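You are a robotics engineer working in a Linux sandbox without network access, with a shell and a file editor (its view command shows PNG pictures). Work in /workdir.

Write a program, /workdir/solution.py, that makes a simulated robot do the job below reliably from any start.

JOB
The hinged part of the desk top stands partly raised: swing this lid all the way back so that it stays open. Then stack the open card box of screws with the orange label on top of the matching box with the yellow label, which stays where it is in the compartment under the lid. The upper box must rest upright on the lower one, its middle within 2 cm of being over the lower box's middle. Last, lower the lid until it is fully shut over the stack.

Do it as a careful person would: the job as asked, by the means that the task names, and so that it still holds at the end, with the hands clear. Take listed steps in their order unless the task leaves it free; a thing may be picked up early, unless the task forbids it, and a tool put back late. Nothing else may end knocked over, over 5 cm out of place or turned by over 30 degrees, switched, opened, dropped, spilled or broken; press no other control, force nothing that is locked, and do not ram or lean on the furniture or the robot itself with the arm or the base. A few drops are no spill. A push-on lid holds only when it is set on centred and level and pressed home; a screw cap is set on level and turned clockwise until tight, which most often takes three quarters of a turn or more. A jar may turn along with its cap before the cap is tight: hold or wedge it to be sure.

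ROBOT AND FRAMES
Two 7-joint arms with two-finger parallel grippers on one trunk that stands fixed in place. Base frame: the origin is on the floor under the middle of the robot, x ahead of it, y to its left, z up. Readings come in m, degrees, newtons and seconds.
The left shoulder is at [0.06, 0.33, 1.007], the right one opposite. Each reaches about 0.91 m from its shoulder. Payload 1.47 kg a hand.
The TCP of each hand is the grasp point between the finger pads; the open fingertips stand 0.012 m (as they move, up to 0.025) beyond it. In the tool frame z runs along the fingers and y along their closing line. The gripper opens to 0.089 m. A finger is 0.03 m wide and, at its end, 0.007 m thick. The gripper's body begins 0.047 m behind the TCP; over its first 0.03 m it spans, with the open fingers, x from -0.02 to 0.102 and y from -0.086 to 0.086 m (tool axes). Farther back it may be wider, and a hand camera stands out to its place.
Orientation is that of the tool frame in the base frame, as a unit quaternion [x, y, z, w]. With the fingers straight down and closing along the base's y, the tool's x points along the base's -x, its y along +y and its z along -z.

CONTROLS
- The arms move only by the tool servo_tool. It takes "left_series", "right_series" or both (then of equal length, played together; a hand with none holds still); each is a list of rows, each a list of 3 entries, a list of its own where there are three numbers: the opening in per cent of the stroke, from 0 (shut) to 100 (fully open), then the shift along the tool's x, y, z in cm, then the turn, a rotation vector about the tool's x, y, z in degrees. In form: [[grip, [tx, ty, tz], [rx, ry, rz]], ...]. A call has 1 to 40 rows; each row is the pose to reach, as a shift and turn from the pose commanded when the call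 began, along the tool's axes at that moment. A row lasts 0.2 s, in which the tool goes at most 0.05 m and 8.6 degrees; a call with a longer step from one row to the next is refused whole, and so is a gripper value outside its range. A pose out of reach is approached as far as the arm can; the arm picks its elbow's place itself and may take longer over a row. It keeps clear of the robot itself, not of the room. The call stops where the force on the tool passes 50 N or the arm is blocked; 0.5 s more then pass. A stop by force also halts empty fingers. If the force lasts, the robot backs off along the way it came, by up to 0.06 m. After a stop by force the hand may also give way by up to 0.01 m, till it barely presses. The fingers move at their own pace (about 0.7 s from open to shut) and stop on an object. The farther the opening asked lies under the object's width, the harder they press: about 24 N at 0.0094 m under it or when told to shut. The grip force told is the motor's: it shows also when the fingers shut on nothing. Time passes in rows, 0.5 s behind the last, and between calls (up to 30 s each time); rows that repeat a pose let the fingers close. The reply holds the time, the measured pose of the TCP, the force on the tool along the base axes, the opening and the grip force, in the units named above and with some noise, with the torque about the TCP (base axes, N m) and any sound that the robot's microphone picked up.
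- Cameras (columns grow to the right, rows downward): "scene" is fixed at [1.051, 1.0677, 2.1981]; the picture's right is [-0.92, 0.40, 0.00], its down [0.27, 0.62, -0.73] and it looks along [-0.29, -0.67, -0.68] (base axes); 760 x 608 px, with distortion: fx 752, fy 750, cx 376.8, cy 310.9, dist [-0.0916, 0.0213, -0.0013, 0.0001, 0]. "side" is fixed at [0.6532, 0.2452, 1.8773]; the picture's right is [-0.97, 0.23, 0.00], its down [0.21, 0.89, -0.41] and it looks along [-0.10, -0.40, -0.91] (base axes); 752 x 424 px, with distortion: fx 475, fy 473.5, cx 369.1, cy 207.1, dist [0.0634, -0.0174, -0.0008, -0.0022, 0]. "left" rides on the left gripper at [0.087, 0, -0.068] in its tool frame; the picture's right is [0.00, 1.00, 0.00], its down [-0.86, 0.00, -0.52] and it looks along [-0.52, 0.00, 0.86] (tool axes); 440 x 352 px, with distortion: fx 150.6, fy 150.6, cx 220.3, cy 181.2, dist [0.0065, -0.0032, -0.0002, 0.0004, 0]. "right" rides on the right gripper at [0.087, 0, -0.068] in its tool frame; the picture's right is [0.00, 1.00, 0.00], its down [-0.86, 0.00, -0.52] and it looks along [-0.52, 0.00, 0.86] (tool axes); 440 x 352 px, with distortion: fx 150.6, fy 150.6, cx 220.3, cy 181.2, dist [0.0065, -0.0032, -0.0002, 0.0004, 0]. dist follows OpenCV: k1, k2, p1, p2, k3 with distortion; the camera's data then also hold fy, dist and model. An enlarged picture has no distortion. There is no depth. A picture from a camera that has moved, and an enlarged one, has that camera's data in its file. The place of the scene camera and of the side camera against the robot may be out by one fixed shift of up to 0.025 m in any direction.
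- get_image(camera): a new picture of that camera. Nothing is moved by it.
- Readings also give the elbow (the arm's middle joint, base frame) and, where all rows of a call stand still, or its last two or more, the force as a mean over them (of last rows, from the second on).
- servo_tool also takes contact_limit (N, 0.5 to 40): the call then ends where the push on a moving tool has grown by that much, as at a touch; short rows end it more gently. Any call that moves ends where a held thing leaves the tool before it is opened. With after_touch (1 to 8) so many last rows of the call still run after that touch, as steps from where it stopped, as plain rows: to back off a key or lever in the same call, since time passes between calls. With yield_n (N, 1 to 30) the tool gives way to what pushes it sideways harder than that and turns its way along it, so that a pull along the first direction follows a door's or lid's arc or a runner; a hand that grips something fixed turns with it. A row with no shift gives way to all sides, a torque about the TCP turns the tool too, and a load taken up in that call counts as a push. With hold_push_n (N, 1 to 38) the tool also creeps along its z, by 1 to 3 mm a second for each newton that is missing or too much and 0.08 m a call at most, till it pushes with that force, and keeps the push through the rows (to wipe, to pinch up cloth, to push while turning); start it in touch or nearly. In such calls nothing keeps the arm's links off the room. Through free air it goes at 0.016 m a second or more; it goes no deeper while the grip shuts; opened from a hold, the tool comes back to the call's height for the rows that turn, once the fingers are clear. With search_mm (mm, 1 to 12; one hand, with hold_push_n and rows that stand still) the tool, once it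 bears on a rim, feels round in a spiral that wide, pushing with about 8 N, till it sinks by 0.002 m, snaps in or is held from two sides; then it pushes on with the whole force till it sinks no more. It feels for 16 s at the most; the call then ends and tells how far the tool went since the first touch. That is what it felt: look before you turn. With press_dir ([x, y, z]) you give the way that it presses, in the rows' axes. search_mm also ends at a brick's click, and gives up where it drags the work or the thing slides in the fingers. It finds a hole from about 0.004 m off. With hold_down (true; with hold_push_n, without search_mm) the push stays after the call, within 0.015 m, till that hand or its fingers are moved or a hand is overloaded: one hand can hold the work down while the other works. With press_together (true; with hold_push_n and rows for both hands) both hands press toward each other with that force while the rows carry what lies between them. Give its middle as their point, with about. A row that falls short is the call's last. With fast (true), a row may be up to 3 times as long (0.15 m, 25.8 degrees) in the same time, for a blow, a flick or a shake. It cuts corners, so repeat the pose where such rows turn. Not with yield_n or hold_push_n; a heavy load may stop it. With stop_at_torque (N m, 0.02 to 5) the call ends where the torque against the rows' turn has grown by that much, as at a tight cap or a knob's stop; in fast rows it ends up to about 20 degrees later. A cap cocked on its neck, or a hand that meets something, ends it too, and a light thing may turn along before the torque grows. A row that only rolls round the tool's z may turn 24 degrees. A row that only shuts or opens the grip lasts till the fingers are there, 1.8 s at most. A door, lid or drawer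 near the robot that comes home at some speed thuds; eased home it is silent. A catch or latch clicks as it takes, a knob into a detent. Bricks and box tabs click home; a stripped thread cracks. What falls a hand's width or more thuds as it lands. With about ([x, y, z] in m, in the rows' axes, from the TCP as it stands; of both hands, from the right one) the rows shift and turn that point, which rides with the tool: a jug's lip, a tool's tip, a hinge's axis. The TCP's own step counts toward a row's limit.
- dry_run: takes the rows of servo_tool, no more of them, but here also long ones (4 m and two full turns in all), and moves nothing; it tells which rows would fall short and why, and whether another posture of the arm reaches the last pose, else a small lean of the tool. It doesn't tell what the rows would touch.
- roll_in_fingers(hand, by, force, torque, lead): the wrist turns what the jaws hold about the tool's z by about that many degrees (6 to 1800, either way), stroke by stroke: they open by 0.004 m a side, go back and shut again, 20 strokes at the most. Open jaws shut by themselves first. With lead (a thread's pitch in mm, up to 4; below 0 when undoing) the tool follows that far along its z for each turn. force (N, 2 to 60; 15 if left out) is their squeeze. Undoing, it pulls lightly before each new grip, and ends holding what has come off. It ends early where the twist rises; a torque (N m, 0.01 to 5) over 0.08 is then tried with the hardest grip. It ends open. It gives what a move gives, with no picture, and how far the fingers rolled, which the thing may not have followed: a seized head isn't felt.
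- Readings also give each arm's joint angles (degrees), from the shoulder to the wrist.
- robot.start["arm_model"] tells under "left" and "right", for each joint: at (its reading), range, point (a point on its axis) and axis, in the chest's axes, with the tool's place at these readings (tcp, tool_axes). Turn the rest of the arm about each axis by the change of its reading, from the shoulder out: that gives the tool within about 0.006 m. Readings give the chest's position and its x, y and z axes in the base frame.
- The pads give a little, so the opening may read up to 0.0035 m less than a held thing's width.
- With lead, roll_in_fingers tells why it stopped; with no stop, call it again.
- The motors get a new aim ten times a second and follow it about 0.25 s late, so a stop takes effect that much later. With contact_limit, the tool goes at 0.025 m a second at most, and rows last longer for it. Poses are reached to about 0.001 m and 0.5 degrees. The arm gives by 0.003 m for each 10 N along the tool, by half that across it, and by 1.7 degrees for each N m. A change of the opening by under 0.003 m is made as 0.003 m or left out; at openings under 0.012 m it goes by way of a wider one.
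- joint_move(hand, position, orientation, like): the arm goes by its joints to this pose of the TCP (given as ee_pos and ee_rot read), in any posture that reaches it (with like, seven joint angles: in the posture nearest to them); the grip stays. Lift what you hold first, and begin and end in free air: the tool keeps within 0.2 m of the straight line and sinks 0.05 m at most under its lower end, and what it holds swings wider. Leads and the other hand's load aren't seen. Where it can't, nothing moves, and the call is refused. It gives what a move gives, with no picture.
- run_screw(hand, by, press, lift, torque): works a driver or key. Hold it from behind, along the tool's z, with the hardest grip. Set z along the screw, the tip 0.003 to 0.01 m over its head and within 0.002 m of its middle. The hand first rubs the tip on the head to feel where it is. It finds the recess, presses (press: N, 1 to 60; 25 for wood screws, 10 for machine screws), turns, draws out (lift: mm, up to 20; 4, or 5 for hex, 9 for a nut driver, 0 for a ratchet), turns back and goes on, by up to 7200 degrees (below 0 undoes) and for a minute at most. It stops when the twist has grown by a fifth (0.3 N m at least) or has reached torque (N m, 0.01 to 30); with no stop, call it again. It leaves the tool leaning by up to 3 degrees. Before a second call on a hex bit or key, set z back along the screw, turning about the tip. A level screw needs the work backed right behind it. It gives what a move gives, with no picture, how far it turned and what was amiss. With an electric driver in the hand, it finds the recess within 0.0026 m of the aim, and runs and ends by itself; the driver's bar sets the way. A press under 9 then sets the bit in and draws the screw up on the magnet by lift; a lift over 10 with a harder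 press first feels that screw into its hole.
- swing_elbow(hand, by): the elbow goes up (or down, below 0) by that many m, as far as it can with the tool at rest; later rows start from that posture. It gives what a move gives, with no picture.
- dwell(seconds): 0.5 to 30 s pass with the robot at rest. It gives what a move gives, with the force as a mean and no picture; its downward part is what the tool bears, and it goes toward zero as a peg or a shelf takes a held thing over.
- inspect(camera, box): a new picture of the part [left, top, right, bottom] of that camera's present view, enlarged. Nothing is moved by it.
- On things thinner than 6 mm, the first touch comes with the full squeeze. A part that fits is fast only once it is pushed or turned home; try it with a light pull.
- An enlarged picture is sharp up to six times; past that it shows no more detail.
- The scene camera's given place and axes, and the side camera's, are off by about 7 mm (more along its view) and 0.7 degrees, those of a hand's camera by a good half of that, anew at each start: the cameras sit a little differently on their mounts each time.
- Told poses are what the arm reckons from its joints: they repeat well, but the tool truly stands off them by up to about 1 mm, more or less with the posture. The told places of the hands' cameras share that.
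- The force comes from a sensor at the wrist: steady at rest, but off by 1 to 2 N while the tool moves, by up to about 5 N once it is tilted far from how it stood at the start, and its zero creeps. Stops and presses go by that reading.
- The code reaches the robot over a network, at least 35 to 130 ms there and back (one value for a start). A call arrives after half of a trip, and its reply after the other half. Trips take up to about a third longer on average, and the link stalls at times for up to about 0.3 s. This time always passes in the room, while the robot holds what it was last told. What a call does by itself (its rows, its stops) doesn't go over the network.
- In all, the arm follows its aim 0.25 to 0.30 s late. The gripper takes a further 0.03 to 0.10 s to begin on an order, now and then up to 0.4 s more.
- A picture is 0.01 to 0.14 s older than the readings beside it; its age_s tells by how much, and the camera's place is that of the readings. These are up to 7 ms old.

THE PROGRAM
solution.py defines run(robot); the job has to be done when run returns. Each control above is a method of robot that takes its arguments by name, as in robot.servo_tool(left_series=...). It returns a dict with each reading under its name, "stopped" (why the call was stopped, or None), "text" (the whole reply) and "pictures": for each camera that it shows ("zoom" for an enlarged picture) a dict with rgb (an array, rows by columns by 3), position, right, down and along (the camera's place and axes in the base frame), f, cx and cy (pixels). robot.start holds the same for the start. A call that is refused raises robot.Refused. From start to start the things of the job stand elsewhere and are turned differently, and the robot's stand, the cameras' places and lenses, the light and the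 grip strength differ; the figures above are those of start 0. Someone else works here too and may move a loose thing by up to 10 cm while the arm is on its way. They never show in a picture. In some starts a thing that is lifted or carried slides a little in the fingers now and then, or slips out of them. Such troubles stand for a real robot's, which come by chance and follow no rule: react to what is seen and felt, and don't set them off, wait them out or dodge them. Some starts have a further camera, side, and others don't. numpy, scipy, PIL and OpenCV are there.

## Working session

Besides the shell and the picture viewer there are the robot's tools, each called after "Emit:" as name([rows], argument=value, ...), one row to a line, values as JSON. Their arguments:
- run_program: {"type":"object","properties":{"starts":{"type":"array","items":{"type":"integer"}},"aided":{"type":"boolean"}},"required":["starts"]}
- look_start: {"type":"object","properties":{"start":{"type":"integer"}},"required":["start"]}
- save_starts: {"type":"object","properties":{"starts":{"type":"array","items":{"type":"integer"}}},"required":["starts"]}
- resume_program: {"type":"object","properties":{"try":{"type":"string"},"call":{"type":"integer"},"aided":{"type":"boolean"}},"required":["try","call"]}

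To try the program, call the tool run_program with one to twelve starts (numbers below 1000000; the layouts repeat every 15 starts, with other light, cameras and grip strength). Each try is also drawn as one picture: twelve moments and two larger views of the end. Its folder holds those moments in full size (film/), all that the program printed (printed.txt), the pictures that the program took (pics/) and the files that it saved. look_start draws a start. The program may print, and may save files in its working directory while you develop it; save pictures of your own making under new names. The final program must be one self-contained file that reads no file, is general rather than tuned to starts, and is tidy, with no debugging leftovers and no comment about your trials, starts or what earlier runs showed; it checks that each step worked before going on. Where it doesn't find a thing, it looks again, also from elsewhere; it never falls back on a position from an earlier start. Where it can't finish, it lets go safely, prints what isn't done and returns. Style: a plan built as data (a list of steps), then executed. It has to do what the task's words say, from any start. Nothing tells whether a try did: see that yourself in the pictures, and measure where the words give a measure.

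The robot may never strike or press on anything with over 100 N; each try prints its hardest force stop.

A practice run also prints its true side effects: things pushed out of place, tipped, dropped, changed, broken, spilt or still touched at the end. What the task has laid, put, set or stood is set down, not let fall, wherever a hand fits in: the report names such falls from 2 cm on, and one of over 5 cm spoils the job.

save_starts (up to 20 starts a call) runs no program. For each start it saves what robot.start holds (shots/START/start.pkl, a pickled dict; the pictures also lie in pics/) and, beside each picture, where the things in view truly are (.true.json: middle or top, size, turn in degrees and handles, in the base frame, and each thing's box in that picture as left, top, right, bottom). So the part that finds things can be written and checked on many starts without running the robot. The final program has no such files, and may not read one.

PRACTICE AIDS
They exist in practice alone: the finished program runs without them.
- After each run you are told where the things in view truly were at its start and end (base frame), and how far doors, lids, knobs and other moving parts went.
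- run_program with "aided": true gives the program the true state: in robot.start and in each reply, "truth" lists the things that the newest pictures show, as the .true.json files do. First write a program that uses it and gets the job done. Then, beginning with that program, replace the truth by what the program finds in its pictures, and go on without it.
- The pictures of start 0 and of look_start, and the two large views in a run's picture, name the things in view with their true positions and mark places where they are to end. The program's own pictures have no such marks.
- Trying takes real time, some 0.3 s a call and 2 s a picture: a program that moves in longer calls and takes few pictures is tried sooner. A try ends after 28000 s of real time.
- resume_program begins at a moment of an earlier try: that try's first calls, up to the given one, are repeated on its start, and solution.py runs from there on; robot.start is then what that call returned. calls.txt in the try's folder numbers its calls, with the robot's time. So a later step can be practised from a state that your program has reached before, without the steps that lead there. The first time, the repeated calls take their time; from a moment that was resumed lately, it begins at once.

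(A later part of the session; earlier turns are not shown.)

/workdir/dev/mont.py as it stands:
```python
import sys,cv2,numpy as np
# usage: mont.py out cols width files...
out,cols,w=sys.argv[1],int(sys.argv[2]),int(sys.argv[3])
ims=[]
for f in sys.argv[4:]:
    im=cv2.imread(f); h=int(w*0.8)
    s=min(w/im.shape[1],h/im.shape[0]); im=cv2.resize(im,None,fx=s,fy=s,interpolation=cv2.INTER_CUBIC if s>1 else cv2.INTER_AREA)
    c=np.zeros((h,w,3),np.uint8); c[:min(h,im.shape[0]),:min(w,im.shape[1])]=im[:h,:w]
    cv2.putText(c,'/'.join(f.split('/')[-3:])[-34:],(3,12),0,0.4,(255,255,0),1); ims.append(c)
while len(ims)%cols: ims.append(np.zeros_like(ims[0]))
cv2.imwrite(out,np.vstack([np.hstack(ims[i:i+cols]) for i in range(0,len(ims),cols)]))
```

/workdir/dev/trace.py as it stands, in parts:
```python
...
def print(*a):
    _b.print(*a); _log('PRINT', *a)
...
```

Emit:
run_program(starts=[2025,2026,2027,2028,2029,2030,2031,2032,2033,2034,2035,2036])

```text
start 2025: the program ran to its end; ended at 170 s after 83 calls; force stops 0; side effects: none; picture: runs/021_start2025/film.png
truly, at the start (base frame, m): hinged desk lid middle [0.863, -0.28, 0.916], turned to 38.0 degrees (shut 0.0, open 80.0); box of hinge screws middle [0.737, 0.116, 0.772], turned -90.0 degrees; box of wood screws middle [0.732, -0.054, 0.622], turned 40.0 degrees
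truly, at the end (base frame, m): hinged desk lid middle [0.8, -0.28, 0.729], turned to -0.0 degrees (shut 0.0, open 80.0); box of hinge screws middle [0.734, -0.057, 0.667], turned -65.0 degrees; box of wood screws middle [0.732, -0.054, 0.622], turned 40.0 degrees; pencil middle [0.72, 0.355, 0.754], turned 3.0 degrees; cross screwdriver middle [0.73, 0.44, 0.765], turned -10.0 degrees; steel dish middle [0.88, 0.3, 0.77], turned -90.0 degrees; wide heat-shrink sleeve middle [0.883, 0.482, 0.757], turned -92.0 degrees; wide heat-shrink sleeve middle [0.897, 0.478, 0.757], turned -90.0 degrees; sanding block middle [0.89, 0.13, 0.765], turned -85.0 degrees
truly, parts that move: hinged desk lid turns from 0 (shut) to 80 (open) degrees: 38 at the start, -0 to 80 on the way, -0 at the end; lid stay tube turns from -5 (shut) to 60 (open) degrees: 14.8 at the start, -0.1 to 14.8 on the way, -0.1 at the end; lid stay rod slides from -5 (shut) to 160 (open) mm: 119.4 at the start, -0.1 to 119.4 on the way, -0.1 at the end
The boxes are stacked and the lid is shut.

start 2026: the program ran to its end; ended at 162 s after 81 calls; force stops 0; side effects: none; picture: runs/021_start2026/film.png
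truly, at the start (base frame, m): hinged desk lid middle [0.763, -0.18, 0.916], turned to 38.0 degrees (shut 0.0, open 80.0); box of hinge screws middle [0.622, 0.183, 0.772], turned -90.0 degrees; box of wood screws middle [0.669, -0.067, 0.622], turned 51.0 degrees
truly, at the end (base frame, m): hinged desk lid middle [0.7, -0.18, 0.729], turned to -0.0 degrees (shut 0.0, open 80.0); box of hinge screws middle [0.666, -0.067, 0.667], turned -95.0 degrees; box of wood screws middle [0.669, -0.067, 0.622], turned 51.0 degrees; pencil middle [0.62, 0.455, 0.754], turned 3.0 degrees; cross screwdriver middle [0.63, 0.54, 0.765], turned -10.0 degrees; steel dish middle [0.78, 0.4, 0.77], turned -90.0 degrees; sanding block middle [0.79, 0.23, 0.765], turned -85.0 degrees
truly, parts that move: hinged desk lid turns from 0 (shut) to 80 (open) degrees: 38 at the start, -0 to 80 on the way, -0 at the end; lid stay tube turns from -5 (shut) to 60 (open) degrees: 14.8 at the start, -0.1 to 14.8 on the way, -0.1 at the end; lid stay rod slides from -5 (shut) to 160 (open) mm: 119.4 at the start, -0.1 to 119.4 on the way, -0.1 at the end
The boxes are stacked and the lid is shut.

start 2027: the program ran to its end; ended at 161 s after 81 calls; force stops 0; side effects: none; picture: runs/021_start2027/film.png
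truly, at the start (base frame, m): hinged desk lid middle [0.813, -0.23, 0.916], turned to 38.0 degrees (shut 0.0, open 80.0); box of hinge screws middle [0.637, 0.26, 0.772], turned -90.0 degrees; box of wood screws middle [0.618, -0.015, 0.622], turned 139.0 degrees
truly, at the end (base frame, m): hinged desk lid middle [0.75, -0.23, 0.729], turned to -0.0 degrees (shut 0.0, open 80.0); box of hinge screws middle [0.619, -0.014, 0.667], turned 180.0 degrees; box of wood screws middle [0.618, -0.015, 0.622], turned 139.0 degrees; pencil middle [0.67, 0.405, 0.754], turned 3.0 degrees; cross screwdriver middle [0.68, 0.49, 0.765], turned -10.0 degrees; steel dish middle [0.83, 0.35, 0.77], turned -90.0 degrees; wide heat-shrink sleeve middle [0.833, 0.532, 0.757], turned -92.0 degrees; wide heat-shrink sleeve middle [0.847, 0.528, 0.757], turned -90.0 degrees; sanding block middle [0.84, 0.18, 0.765], turned -85.0 degrees; wide heat-shrink sleeve middle [0.861, 0.524, 0.757], turned -88.0 degrees
truly, parts that move: hinged desk lid turns from 0 (shut) to 80 (open) degrees: 38 at the start, -0 to 80 on the way, -0 at the end; lid stay tube turns from -5 (shut) to 60 (open) degrees: 14.8 at the start, -0.1 to 14.8 on the way, -0.1 at the end; lid stay rod slides from -5 (shut) to 160 (open) mm: 119.4 at the start, -0.1 to 119.4 on the way, -0.1 at the end
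The boxes are stacked and the lid is shut.

start 2028: the program ran to its end; ended at 165 s after 85 calls; force stops 0; side effects: none; picture: runs/021_start2028/film.png
truly, at the start (base frame, m): hinged desk lid middle [0.813, -0.23, 0.916], turned to 38.0 degrees (shut 0.0, open 80.0); box of hinge screws middle [0.609, 0.188, 0.772], turned -90.0 degrees; box of wood screws middle [0.669, -0.127, 0.622], turned -61.0 degrees
truly, at the end (base frame, m): hinged desk lid middle [0.75, -0.23, 0.729], turned to -0.0 degrees (shut 0.0, open 80.0); box of hinge screws middle [0.668, -0.126, 0.667], turned -110.0 degrees; box of wood screws middle [0.669, -0.127, 0.622], turned -61.0 degrees; pencil middle [0.67, 0.405, 0.754], turned 3.0 degrees; cross screwdriver middle [0.68, 0.49, 0.765], turned -10.0 degrees; steel dish middle [0.83, 0.35, 0.77], turned -90.0 degrees; sanding block middle [0.84, 0.18, 0.765], turned -85.0 degrees
truly, parts that move: hinged desk lid turns from 0 (shut) to 80 (open) degrees: 38 at the start, -0 to 80 on the way, -0 at the end; lid stay tube turns from -5 (shut) to 60 (open) degrees: 14.8 at the start, -0.1 to 14.8 on the way, -0.1 at the end; lid stay rod slides from -5 (shut) to 160 (open) mm: 119.4 at the start, -0.1 to 119.4 on the way, -0.1 at the end
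The boxes are stacked and the lid is shut.

start 2029: the program ran to its end; ended at 163 s after 81 calls; force stops 0; side effects: none; picture: runs/021_start2029/film.png
truly, at the start (base frame, m): hinged desk lid middle [0.813, -0.23, 0.916], turned to 38.0 degrees (shut 0.0, open 80.0); box of hinge screws middle [0.681, 0.27, 0.772], turned -90.0 degrees; box of wood screws middle [0.746, -0.082, 0.622], turned -44.0 degrees
truly, at the end (base frame, m): hinged desk lid middle [0.75, -0.23, 0.729], turned to -0.0 degrees (shut 0.0, open 80.0); box of hinge screws middle [0.746, -0.08, 0.667], turned -110.0 degrees; box of wood screws middle [0.746, -0.082, 0.622], turned -44.0 degrees; pencil middle [0.67, 0.405, 0.754], turned 3.0 degrees; cross screwdriver middle [0.68, 0.49, 0.765], turned -10.0 degrees; steel dish middle [0.83, 0.35, 0.77], turned -90.0 degrees; wooden stick middle [0.61, 0.66, 0.752], turned -76.0 degrees; wide heat-shrink sleeve middle [0.833, 0.532, 0.757], turned -92.0 degrees; wide heat-shrink sleeve middle [0.847, 0.528, 0.757], turned -90.0 degrees; sanding block middle [0.84, 0.18, 0.765], turned -85.0 degrees
truly, parts that move: hinged desk lid turns from 0 (shut) to 80 (open) degrees: 38 at the start, -0 to 80 on the way, -0 at the end; lid stay tube turns from -5 (shut) to 60 (open) degrees: 14.8 at the start, -0.1 to 14.8 on the way, -0.1 at the end; lid stay rod slides from -5 (shut) to 160 (open) mm: 119.4 at the start, -0.1 to 119.4 on the way, -0.1 at the end
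The boxes are stacked and the lid is shut.

start 2030: the program ran to its end; ended at 160 s after 83 calls; force stops 0; side effects: none; picture: runs/021_start2030/film.png
truly, at the start (base frame, m): hinged desk lid middle [0.813, -0.13, 0.916], turned to 38.0 degrees (shut 0.0, open 80.0); box of hinge screws middle [0.637, 0.32, 0.772], turned -90.0 degrees; box of wood screws middle [0.698, 0.091, 0.622], turned 70.0 degrees
truly, at the end (base frame, m): hinged desk lid middle [0.75, -0.13, 0.729], turned to -0.0 degrees (shut 0.0, open 80.0); box of hinge screws middle [0.698, 0.09, 0.667], turned -54.0 degrees; box of wood screws middle [0.698, 0.091, 0.622], turned 70.0 degrees; pencil middle [0.67, 0.505, 0.754], turned 3.0 degrees; cross screwdriver middle [0.68, 0.59, 0.765], turned -10.0 degrees; steel dish middle [0.83, 0.45, 0.77], turned -90.0 degrees; sanding block middle [0.84, 0.28, 0.765], turned -85.0 degrees
truly, parts that move: hinged desk lid turns from 0 (shut) to 80 (open) degrees: 38 at the start, -0 to 80 on the way, -0 at the end; lid stay tube turns from -5 (shut) to 60 (open) degrees: 14.8 at the start, 14.8 to 14.8 on the way, 14.8 at the end; lid stay rod slides from -5 (shut) to 160 (open) mm: 119.4 at the start, 119.4 to 119.4 on the way, 119.4 at the end
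The boxes are stacked and the lid is shut.

start 2031: the program ran to its end; ended at 154 s after 81 calls; force stops 0; side effects: none; picture: runs/021_start2031/film.png
truly, at the start (base frame, m): hinged desk lid middle [0.813, -0.23, 0.916], turned to 38.0 degrees (shut 0.0, open 80.0); box of hinge screws middle [0.631, 0.131, 0.772], turned -90.0 degrees; box of wood screws middle [0.722, -0.03, 0.622], turned -71.0 degrees
truly, at the end (base frame, m): hinged desk lid middle [0.75, -0.23, 0.729], turned to -0.0 degrees (shut 0.0, open 80.0); box of hinge screws middle [0.718, -0.031, 0.667], turned -105.0 degrees; box of wood screws middle [0.722, -0.03, 0.622], turned -71.0 degrees; steel dish middle [0.83, 0.35, 0.77], turned -90.0 degrees; sanding block middle [0.84, 0.18, 0.765], turned -85.0 degrees
truly, parts that move: hinged desk lid turns from 0 (shut) to 80 (open) degrees: 38 at the start, -0 to 80 on the way, -0 at the end; lid stay tube turns from -5 (shut) to 60 (open) degrees: 14.8 at the start, -0.1 to 14.8 on the way, -0.1 at the end; lid stay rod slides from -5 (shut) to 160 (open) mm: 119.4 at the start, -0.1 to 119.4 on the way, -0.1 at the end
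The boxes are stacked and the lid is shut.

start 2032: the program ran to its end; ended at 163 s after 81 calls; force stops 0; side effects: none; picture: runs/021_start2032/film.png
truly, at the start (base frame, m): hinged desk lid middle [0.763, -0.18, 0.916], turned to 38.0 degrees (shut 0.0, open 80.0); box of hinge screws middle [0.544, 0.311, 0.772], turned -90.0 degrees; box of wood screws middle [0.602, -0.061, 0.622], turned -101.0 degrees
truly, at the end (base frame, m): hinged desk lid middle [0.7, -0.18, 0.729], turned to -0.0 degrees (shut 0.0, open 80.0); box of hinge screws middle [0.602, -0.06, 0.667], turned -134.0 degrees; box of wood screws middle [0.602, -0.061, 0.622], turned -102.0 degrees; pencil middle [0.62, 0.455, 0.754], turned 3.0 degrees; cross screwdriver middle [0.63, 0.54, 0.765], turned -10.0 degrees; steel dish middle [0.78, 0.4, 0.77], turned -90.0 degrees; wooden stick middle [0.56, 0.71, 0.752], turned -76.0 degrees; spare rocker switch middle [0.657, 0.7, 0.76], turned -65.0 degrees; wide heat-shrink sleeve middle [0.783, 0.582, 0.757], turned -92.0 degrees; sanding block middle [0.79, 0.23, 0.765], turned -85.0 degrees; wide heat-shrink sleeve middle [0.797, 0.578, 0.757], turned -90.0 degrees
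truly, parts that move: hinged desk lid turns from 0 (shut) to 80 (open) degrees: 38 at the start, -0 to 80 on the way, -0 at the end; lid stay tube turns from -5 (shut) to 60 (open) degrees: 14.8 at the start, -0.1 to 14.8 on the way, -0.1 at the end; lid stay rod slides from -5 (shut) to 160 (open) mm: 119.4 at the start, -0.1 to 119.4 on the way, -0.1 at the end
The boxes are stacked and the lid is shut.

start 2033: the program ran to its end; ended at 158 s after 81 calls; force stops 0; side effects: none; picture: runs/021_start2033/film.png
truly, at the start (base frame, m): hinged desk lid middle [0.713, -0.13, 0.916], turned to 38.0 degrees (shut 0.0, open 80.0); box of hinge screws middle [0.503, 0.232, 0.772], turned -90.0 degrees; box of wood screws middle [0.601, -0.016, 0.622], turned -167.0 degrees
truly, at the end (base frame, m): hinged desk lid middle [0.65, -0.13, 0.729], turned to -0.0 degrees (shut 0.0, open 80.0); box of hinge screws middle [0.599, -0.013, 0.667], turned -110.0 degrees; box of wood screws middle [0.601, -0.016, 0.622], turned -167.0 degrees; pencil middle [0.57, 0.505, 0.754], turned 3.0 degrees; steel dish middle [0.73, 0.45, 0.77], turned -90.0 degrees; sanding block middle [0.74, 0.28, 0.765], turned -85.0 degrees
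truly, parts that move: hinged desk lid turns from 0 (shut) to 80 (open) degrees: 38 at the start, -0 to 80 on the way, -0 at the end; lid stay tube turns from -5 (shut) to 60 (open) degrees: 14.8 at the start, -0.1 to 14.8 on the way, -0.1 at the end; lid stay rod slides from -5 (shut) to 160 (open) mm: 119.4 at the start, -0.1 to 119.4 on the way, -0.1 at the end
The boxes are stacked and the lid is shut.

start 2034: the program ran to its end; ended at 162 s after 83 calls; force stops 0; side effects: none; picture: runs/021_start2034/film.png
truly, at the start (base frame, m): hinged desk lid middle [0.813, -0.28, 0.916], turned to 38.0 degrees (shut 0.0, open 80.0); box of hinge screws middle [0.633, 0.17, 0.772], turned -90.0 degrees; box of wood screws middle [0.613, -0.117, 0.622], turned -158.0 degrees
truly, at the end (base frame, m): hinged desk lid middle [0.75, -0.28, 0.729], turned to -0.0 degrees (shut 0.0, open 80.0); box of hinge screws middle [0.613, -0.117, 0.667], turned -110.0 degrees; box of wood screws middle [0.613, -0.117, 0.622], turned -158.0 degrees; pencil middle [0.67, 0.355, 0.754], turned 3.0 degrees; cross screwdriver middle [0.68, 0.44, 0.765], turned -10.0 degrees; steel dish middle [0.83, 0.3, 0.77], turned -90.0 degrees; wooden stick middle [0.61, 0.61, 0.752], turned -76.0 degrees; spare switch rocker middle [0.697, 0.596, 0.762], turned to -8.0 degrees (shut -8.0, open 8.0); spare rocker switch middle [0.707, 0.6, 0.76], turned -65.0 degrees; wide heat-shrink sleeve middle [0.833, 0.482, 0.757], turned -92.0 degrees; wide heat-shrink sleeve middle [0.847, 0.478, 0.757], turned -90.0 degrees; sanding block middle [0.84, 0.13, 0.765], turned -85.0 degrees
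truly, parts that move: hinged desk lid turns from 0 (shut) to 80 (open) degrees: 38 at the start, -0 to 80 on the way, -0 at the end; lid stay tube turns from -5 (shut) to 60 (open) degrees: 14.4 at the start, -0.1 to 14.8 on the way, -0.1 at the end; lid stay rod slides from -5 (shut) to 160 (open) mm: 119.4 at the start, -0.1 to 119.4 on the way, -0.1 at the end; spare switch rocker turns from -8 (shut) to 8 (open) degrees: -8 at the start, -8 to -8 on the way, -8 at the end
The boxes are stacked and the lid is shut.

start 2035: the program ran to its end; ended at 160 s after 83 calls; force stops 0; side effects: none; picture: runs/021_start2035/film.png
truly, at the start (base frame, m): hinged desk lid middle [0.863, -0.18, 0.916], turned to 38.0 degrees (shut 0.0, open 80.0); box of hinge screws middle [0.645, 0.236, 0.772], turned -90.0 degrees; box of wood screws middle [0.819, -0.033, 0.622], turned 24.0 degrees
truly, at the end (base frame, m): hinged desk lid middle [0.8, -0.18, 0.729], turned to -0.0 degrees (shut 0.0, open 80.0); box of hinge screws middle [0.818, -0.035, 0.667], turned -110.0 degrees; box of wood screws middle [0.819, -0.033, 0.622], turned 24.0 degrees; pencil middle [0.72, 0.455, 0.754], turned 3.0 degrees; steel dish middle [0.88, 0.4, 0.77], turned -90.0 degrees; sanding block middle [0.89, 0.23, 0.765], turned -85.0 degrees
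truly, parts that move: hinged desk lid turns from 0 (shut) to 80 (open) degrees: 38 at the start, -0 to 80 on the way, -0 at the end; lid stay tube turns from -5 (shut) to 60 (open) degrees: 14.8 at the start, 14.8 to 14.8 on the way, 14.8 at the end; lid stay rod slides from -5 (shut) to 160 (open) mm: 119.4 at the start, 119.4 to 119.4 on the way, 119.4 at the end
The boxes are stacked and the lid is shut.

start 2036: the program ran to its end; ended at 160 s after 81 calls; force stops 0; side effects: none; picture: runs/021_start2036/film.png
truly, at the start (base frame, m): hinged desk lid middle [0.813, -0.23, 0.916], turned to 38.0 degrees (shut 0.0, open 80.0); box of hinge screws middle [0.693, 0.327, 0.772], turned -90.0 degrees; box of wood screws middle [0.632, -0.012, 0.622], turned 99.0 degrees
truly, at the end (base frame, m): hinged desk lid middle [0.75, -0.23, 0.729], turned to -0.0 degrees (shut 0.0, open 80.0); box of hinge screws middle [0.632, -0.014, 0.667], turned -10.0 degrees; box of wood screws middle [0.632, -0.012, 0.622], turned 99.0 degrees; pencil middle [0.67, 0.405, 0.754], turned 3.0 degrees; cross screwdriver middle [0.68, 0.49, 0.765], turned -10.0 degrees; steel dish middle [0.83, 0.35, 0.77], turned -90.0 degrees; sanding block middle [0.84, 0.18, 0.765], turned -85.0 degrees
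truly, parts that move: hinged desk lid turns from 0 (shut) to 80 (open) degrees: 38 at the start, -0 to 80 on the way, -0 at the end; lid stay tube turns from -5 (shut) to 60 (open) degrees: 14.8 at the start, -0.1 to 14.8 on the way, -0.1 at the end; lid stay rod slides from -5 (shut) to 160 (open) mm: 119.4 at the start, -0.1 to 119.4 on the way, -0.1 at the end
The boxes are stacked and the lid is shut.
```

```bash
cd /workdir && python dev/mont.py /tmp/m.png 4 400 $(for d in runs/021_*; do ls $d/pics/*zoom.png | tail -1; done); cat runs/021_*/printed.txt | sort | uniq -c; cmp solution.py dev/final_v3.py && echo same; python - <<'EOF'
import math
d={2025:(.002,.003),2026:(.003,0),2027:(.001,.001),2028:(.001,.001),2029:(0,.002),2030:(0,.001),2031:(.004,.001),2032:(0,.001),2033:(.002,.003),2034:(0,0),2035:(.001,.002),2036:(0,.002)}
print(max(math.hypot(*v) for v in d.values()))
EOF
```

```text
     12 The boxes are stacked and the lid is shut.
same
0.00412310562561766
```

View /tmp/m.png

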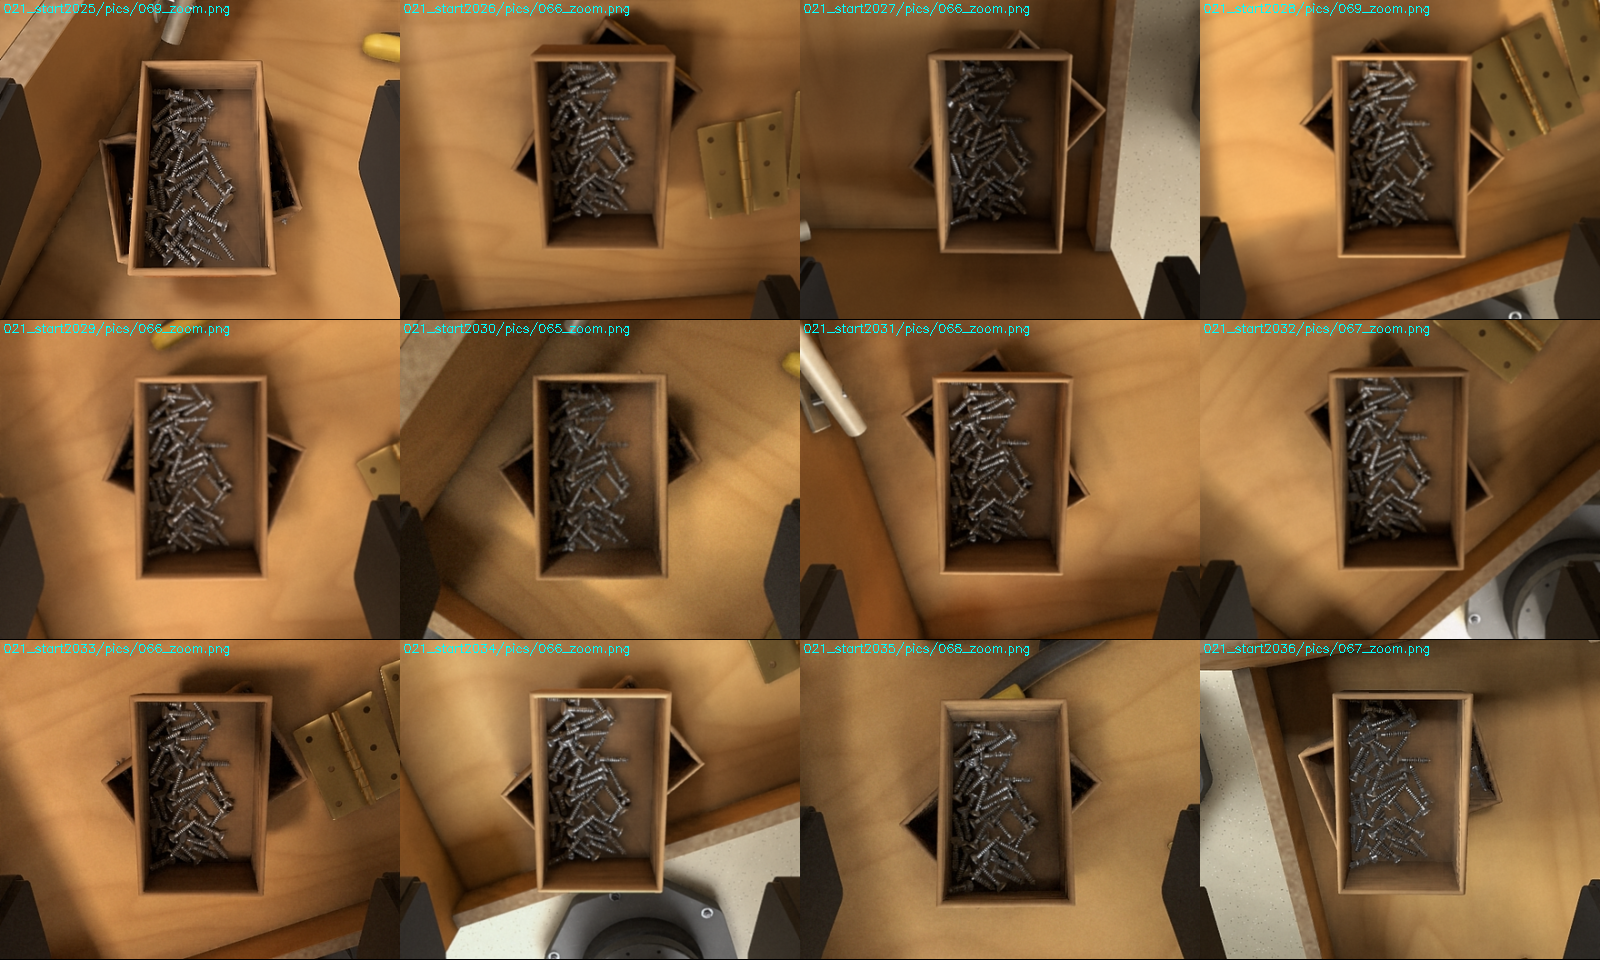

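View /workdir/runs/021_start2035/film.png

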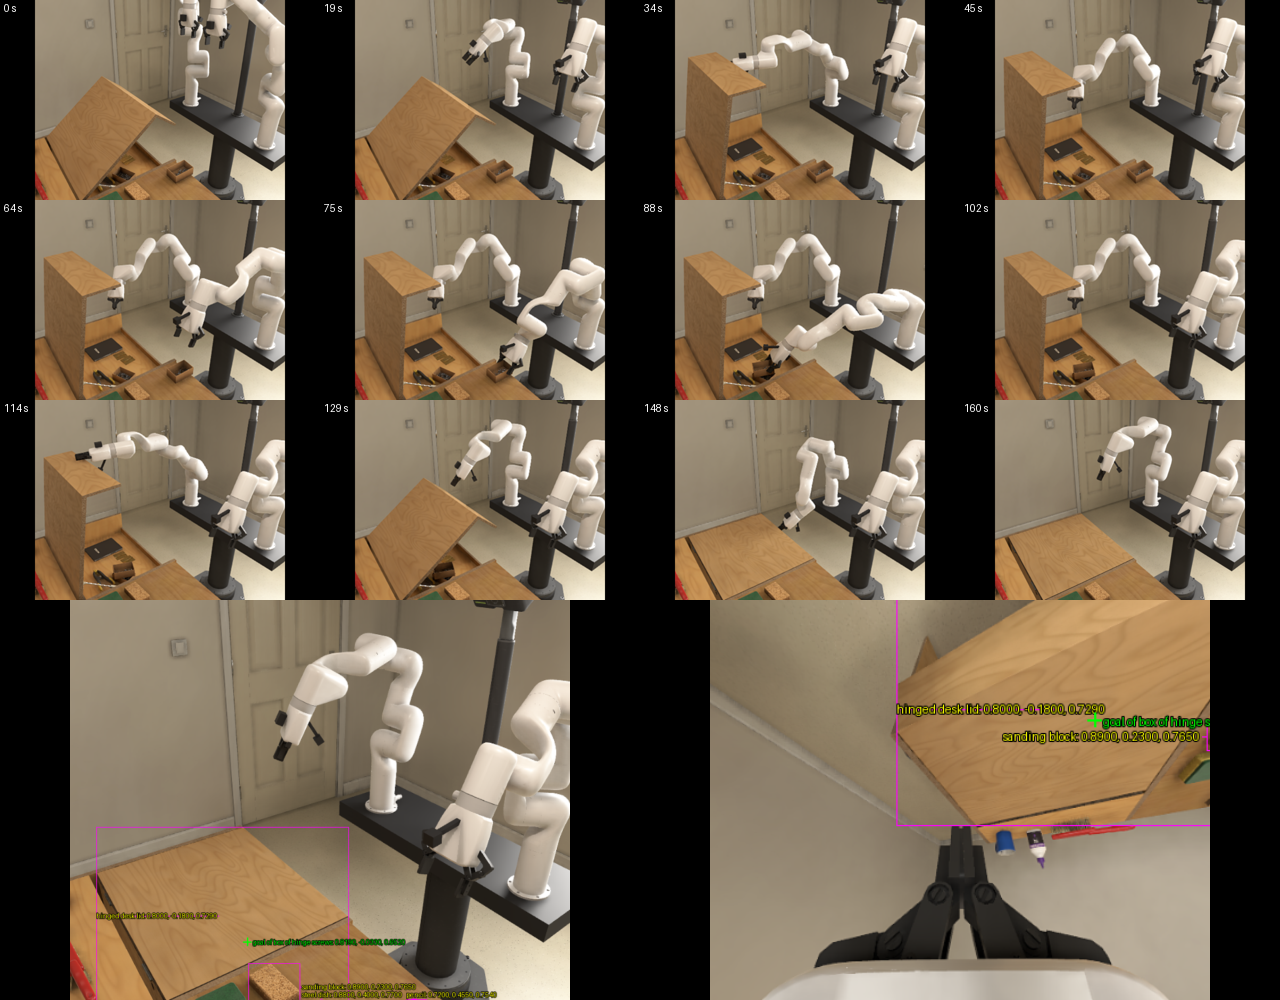

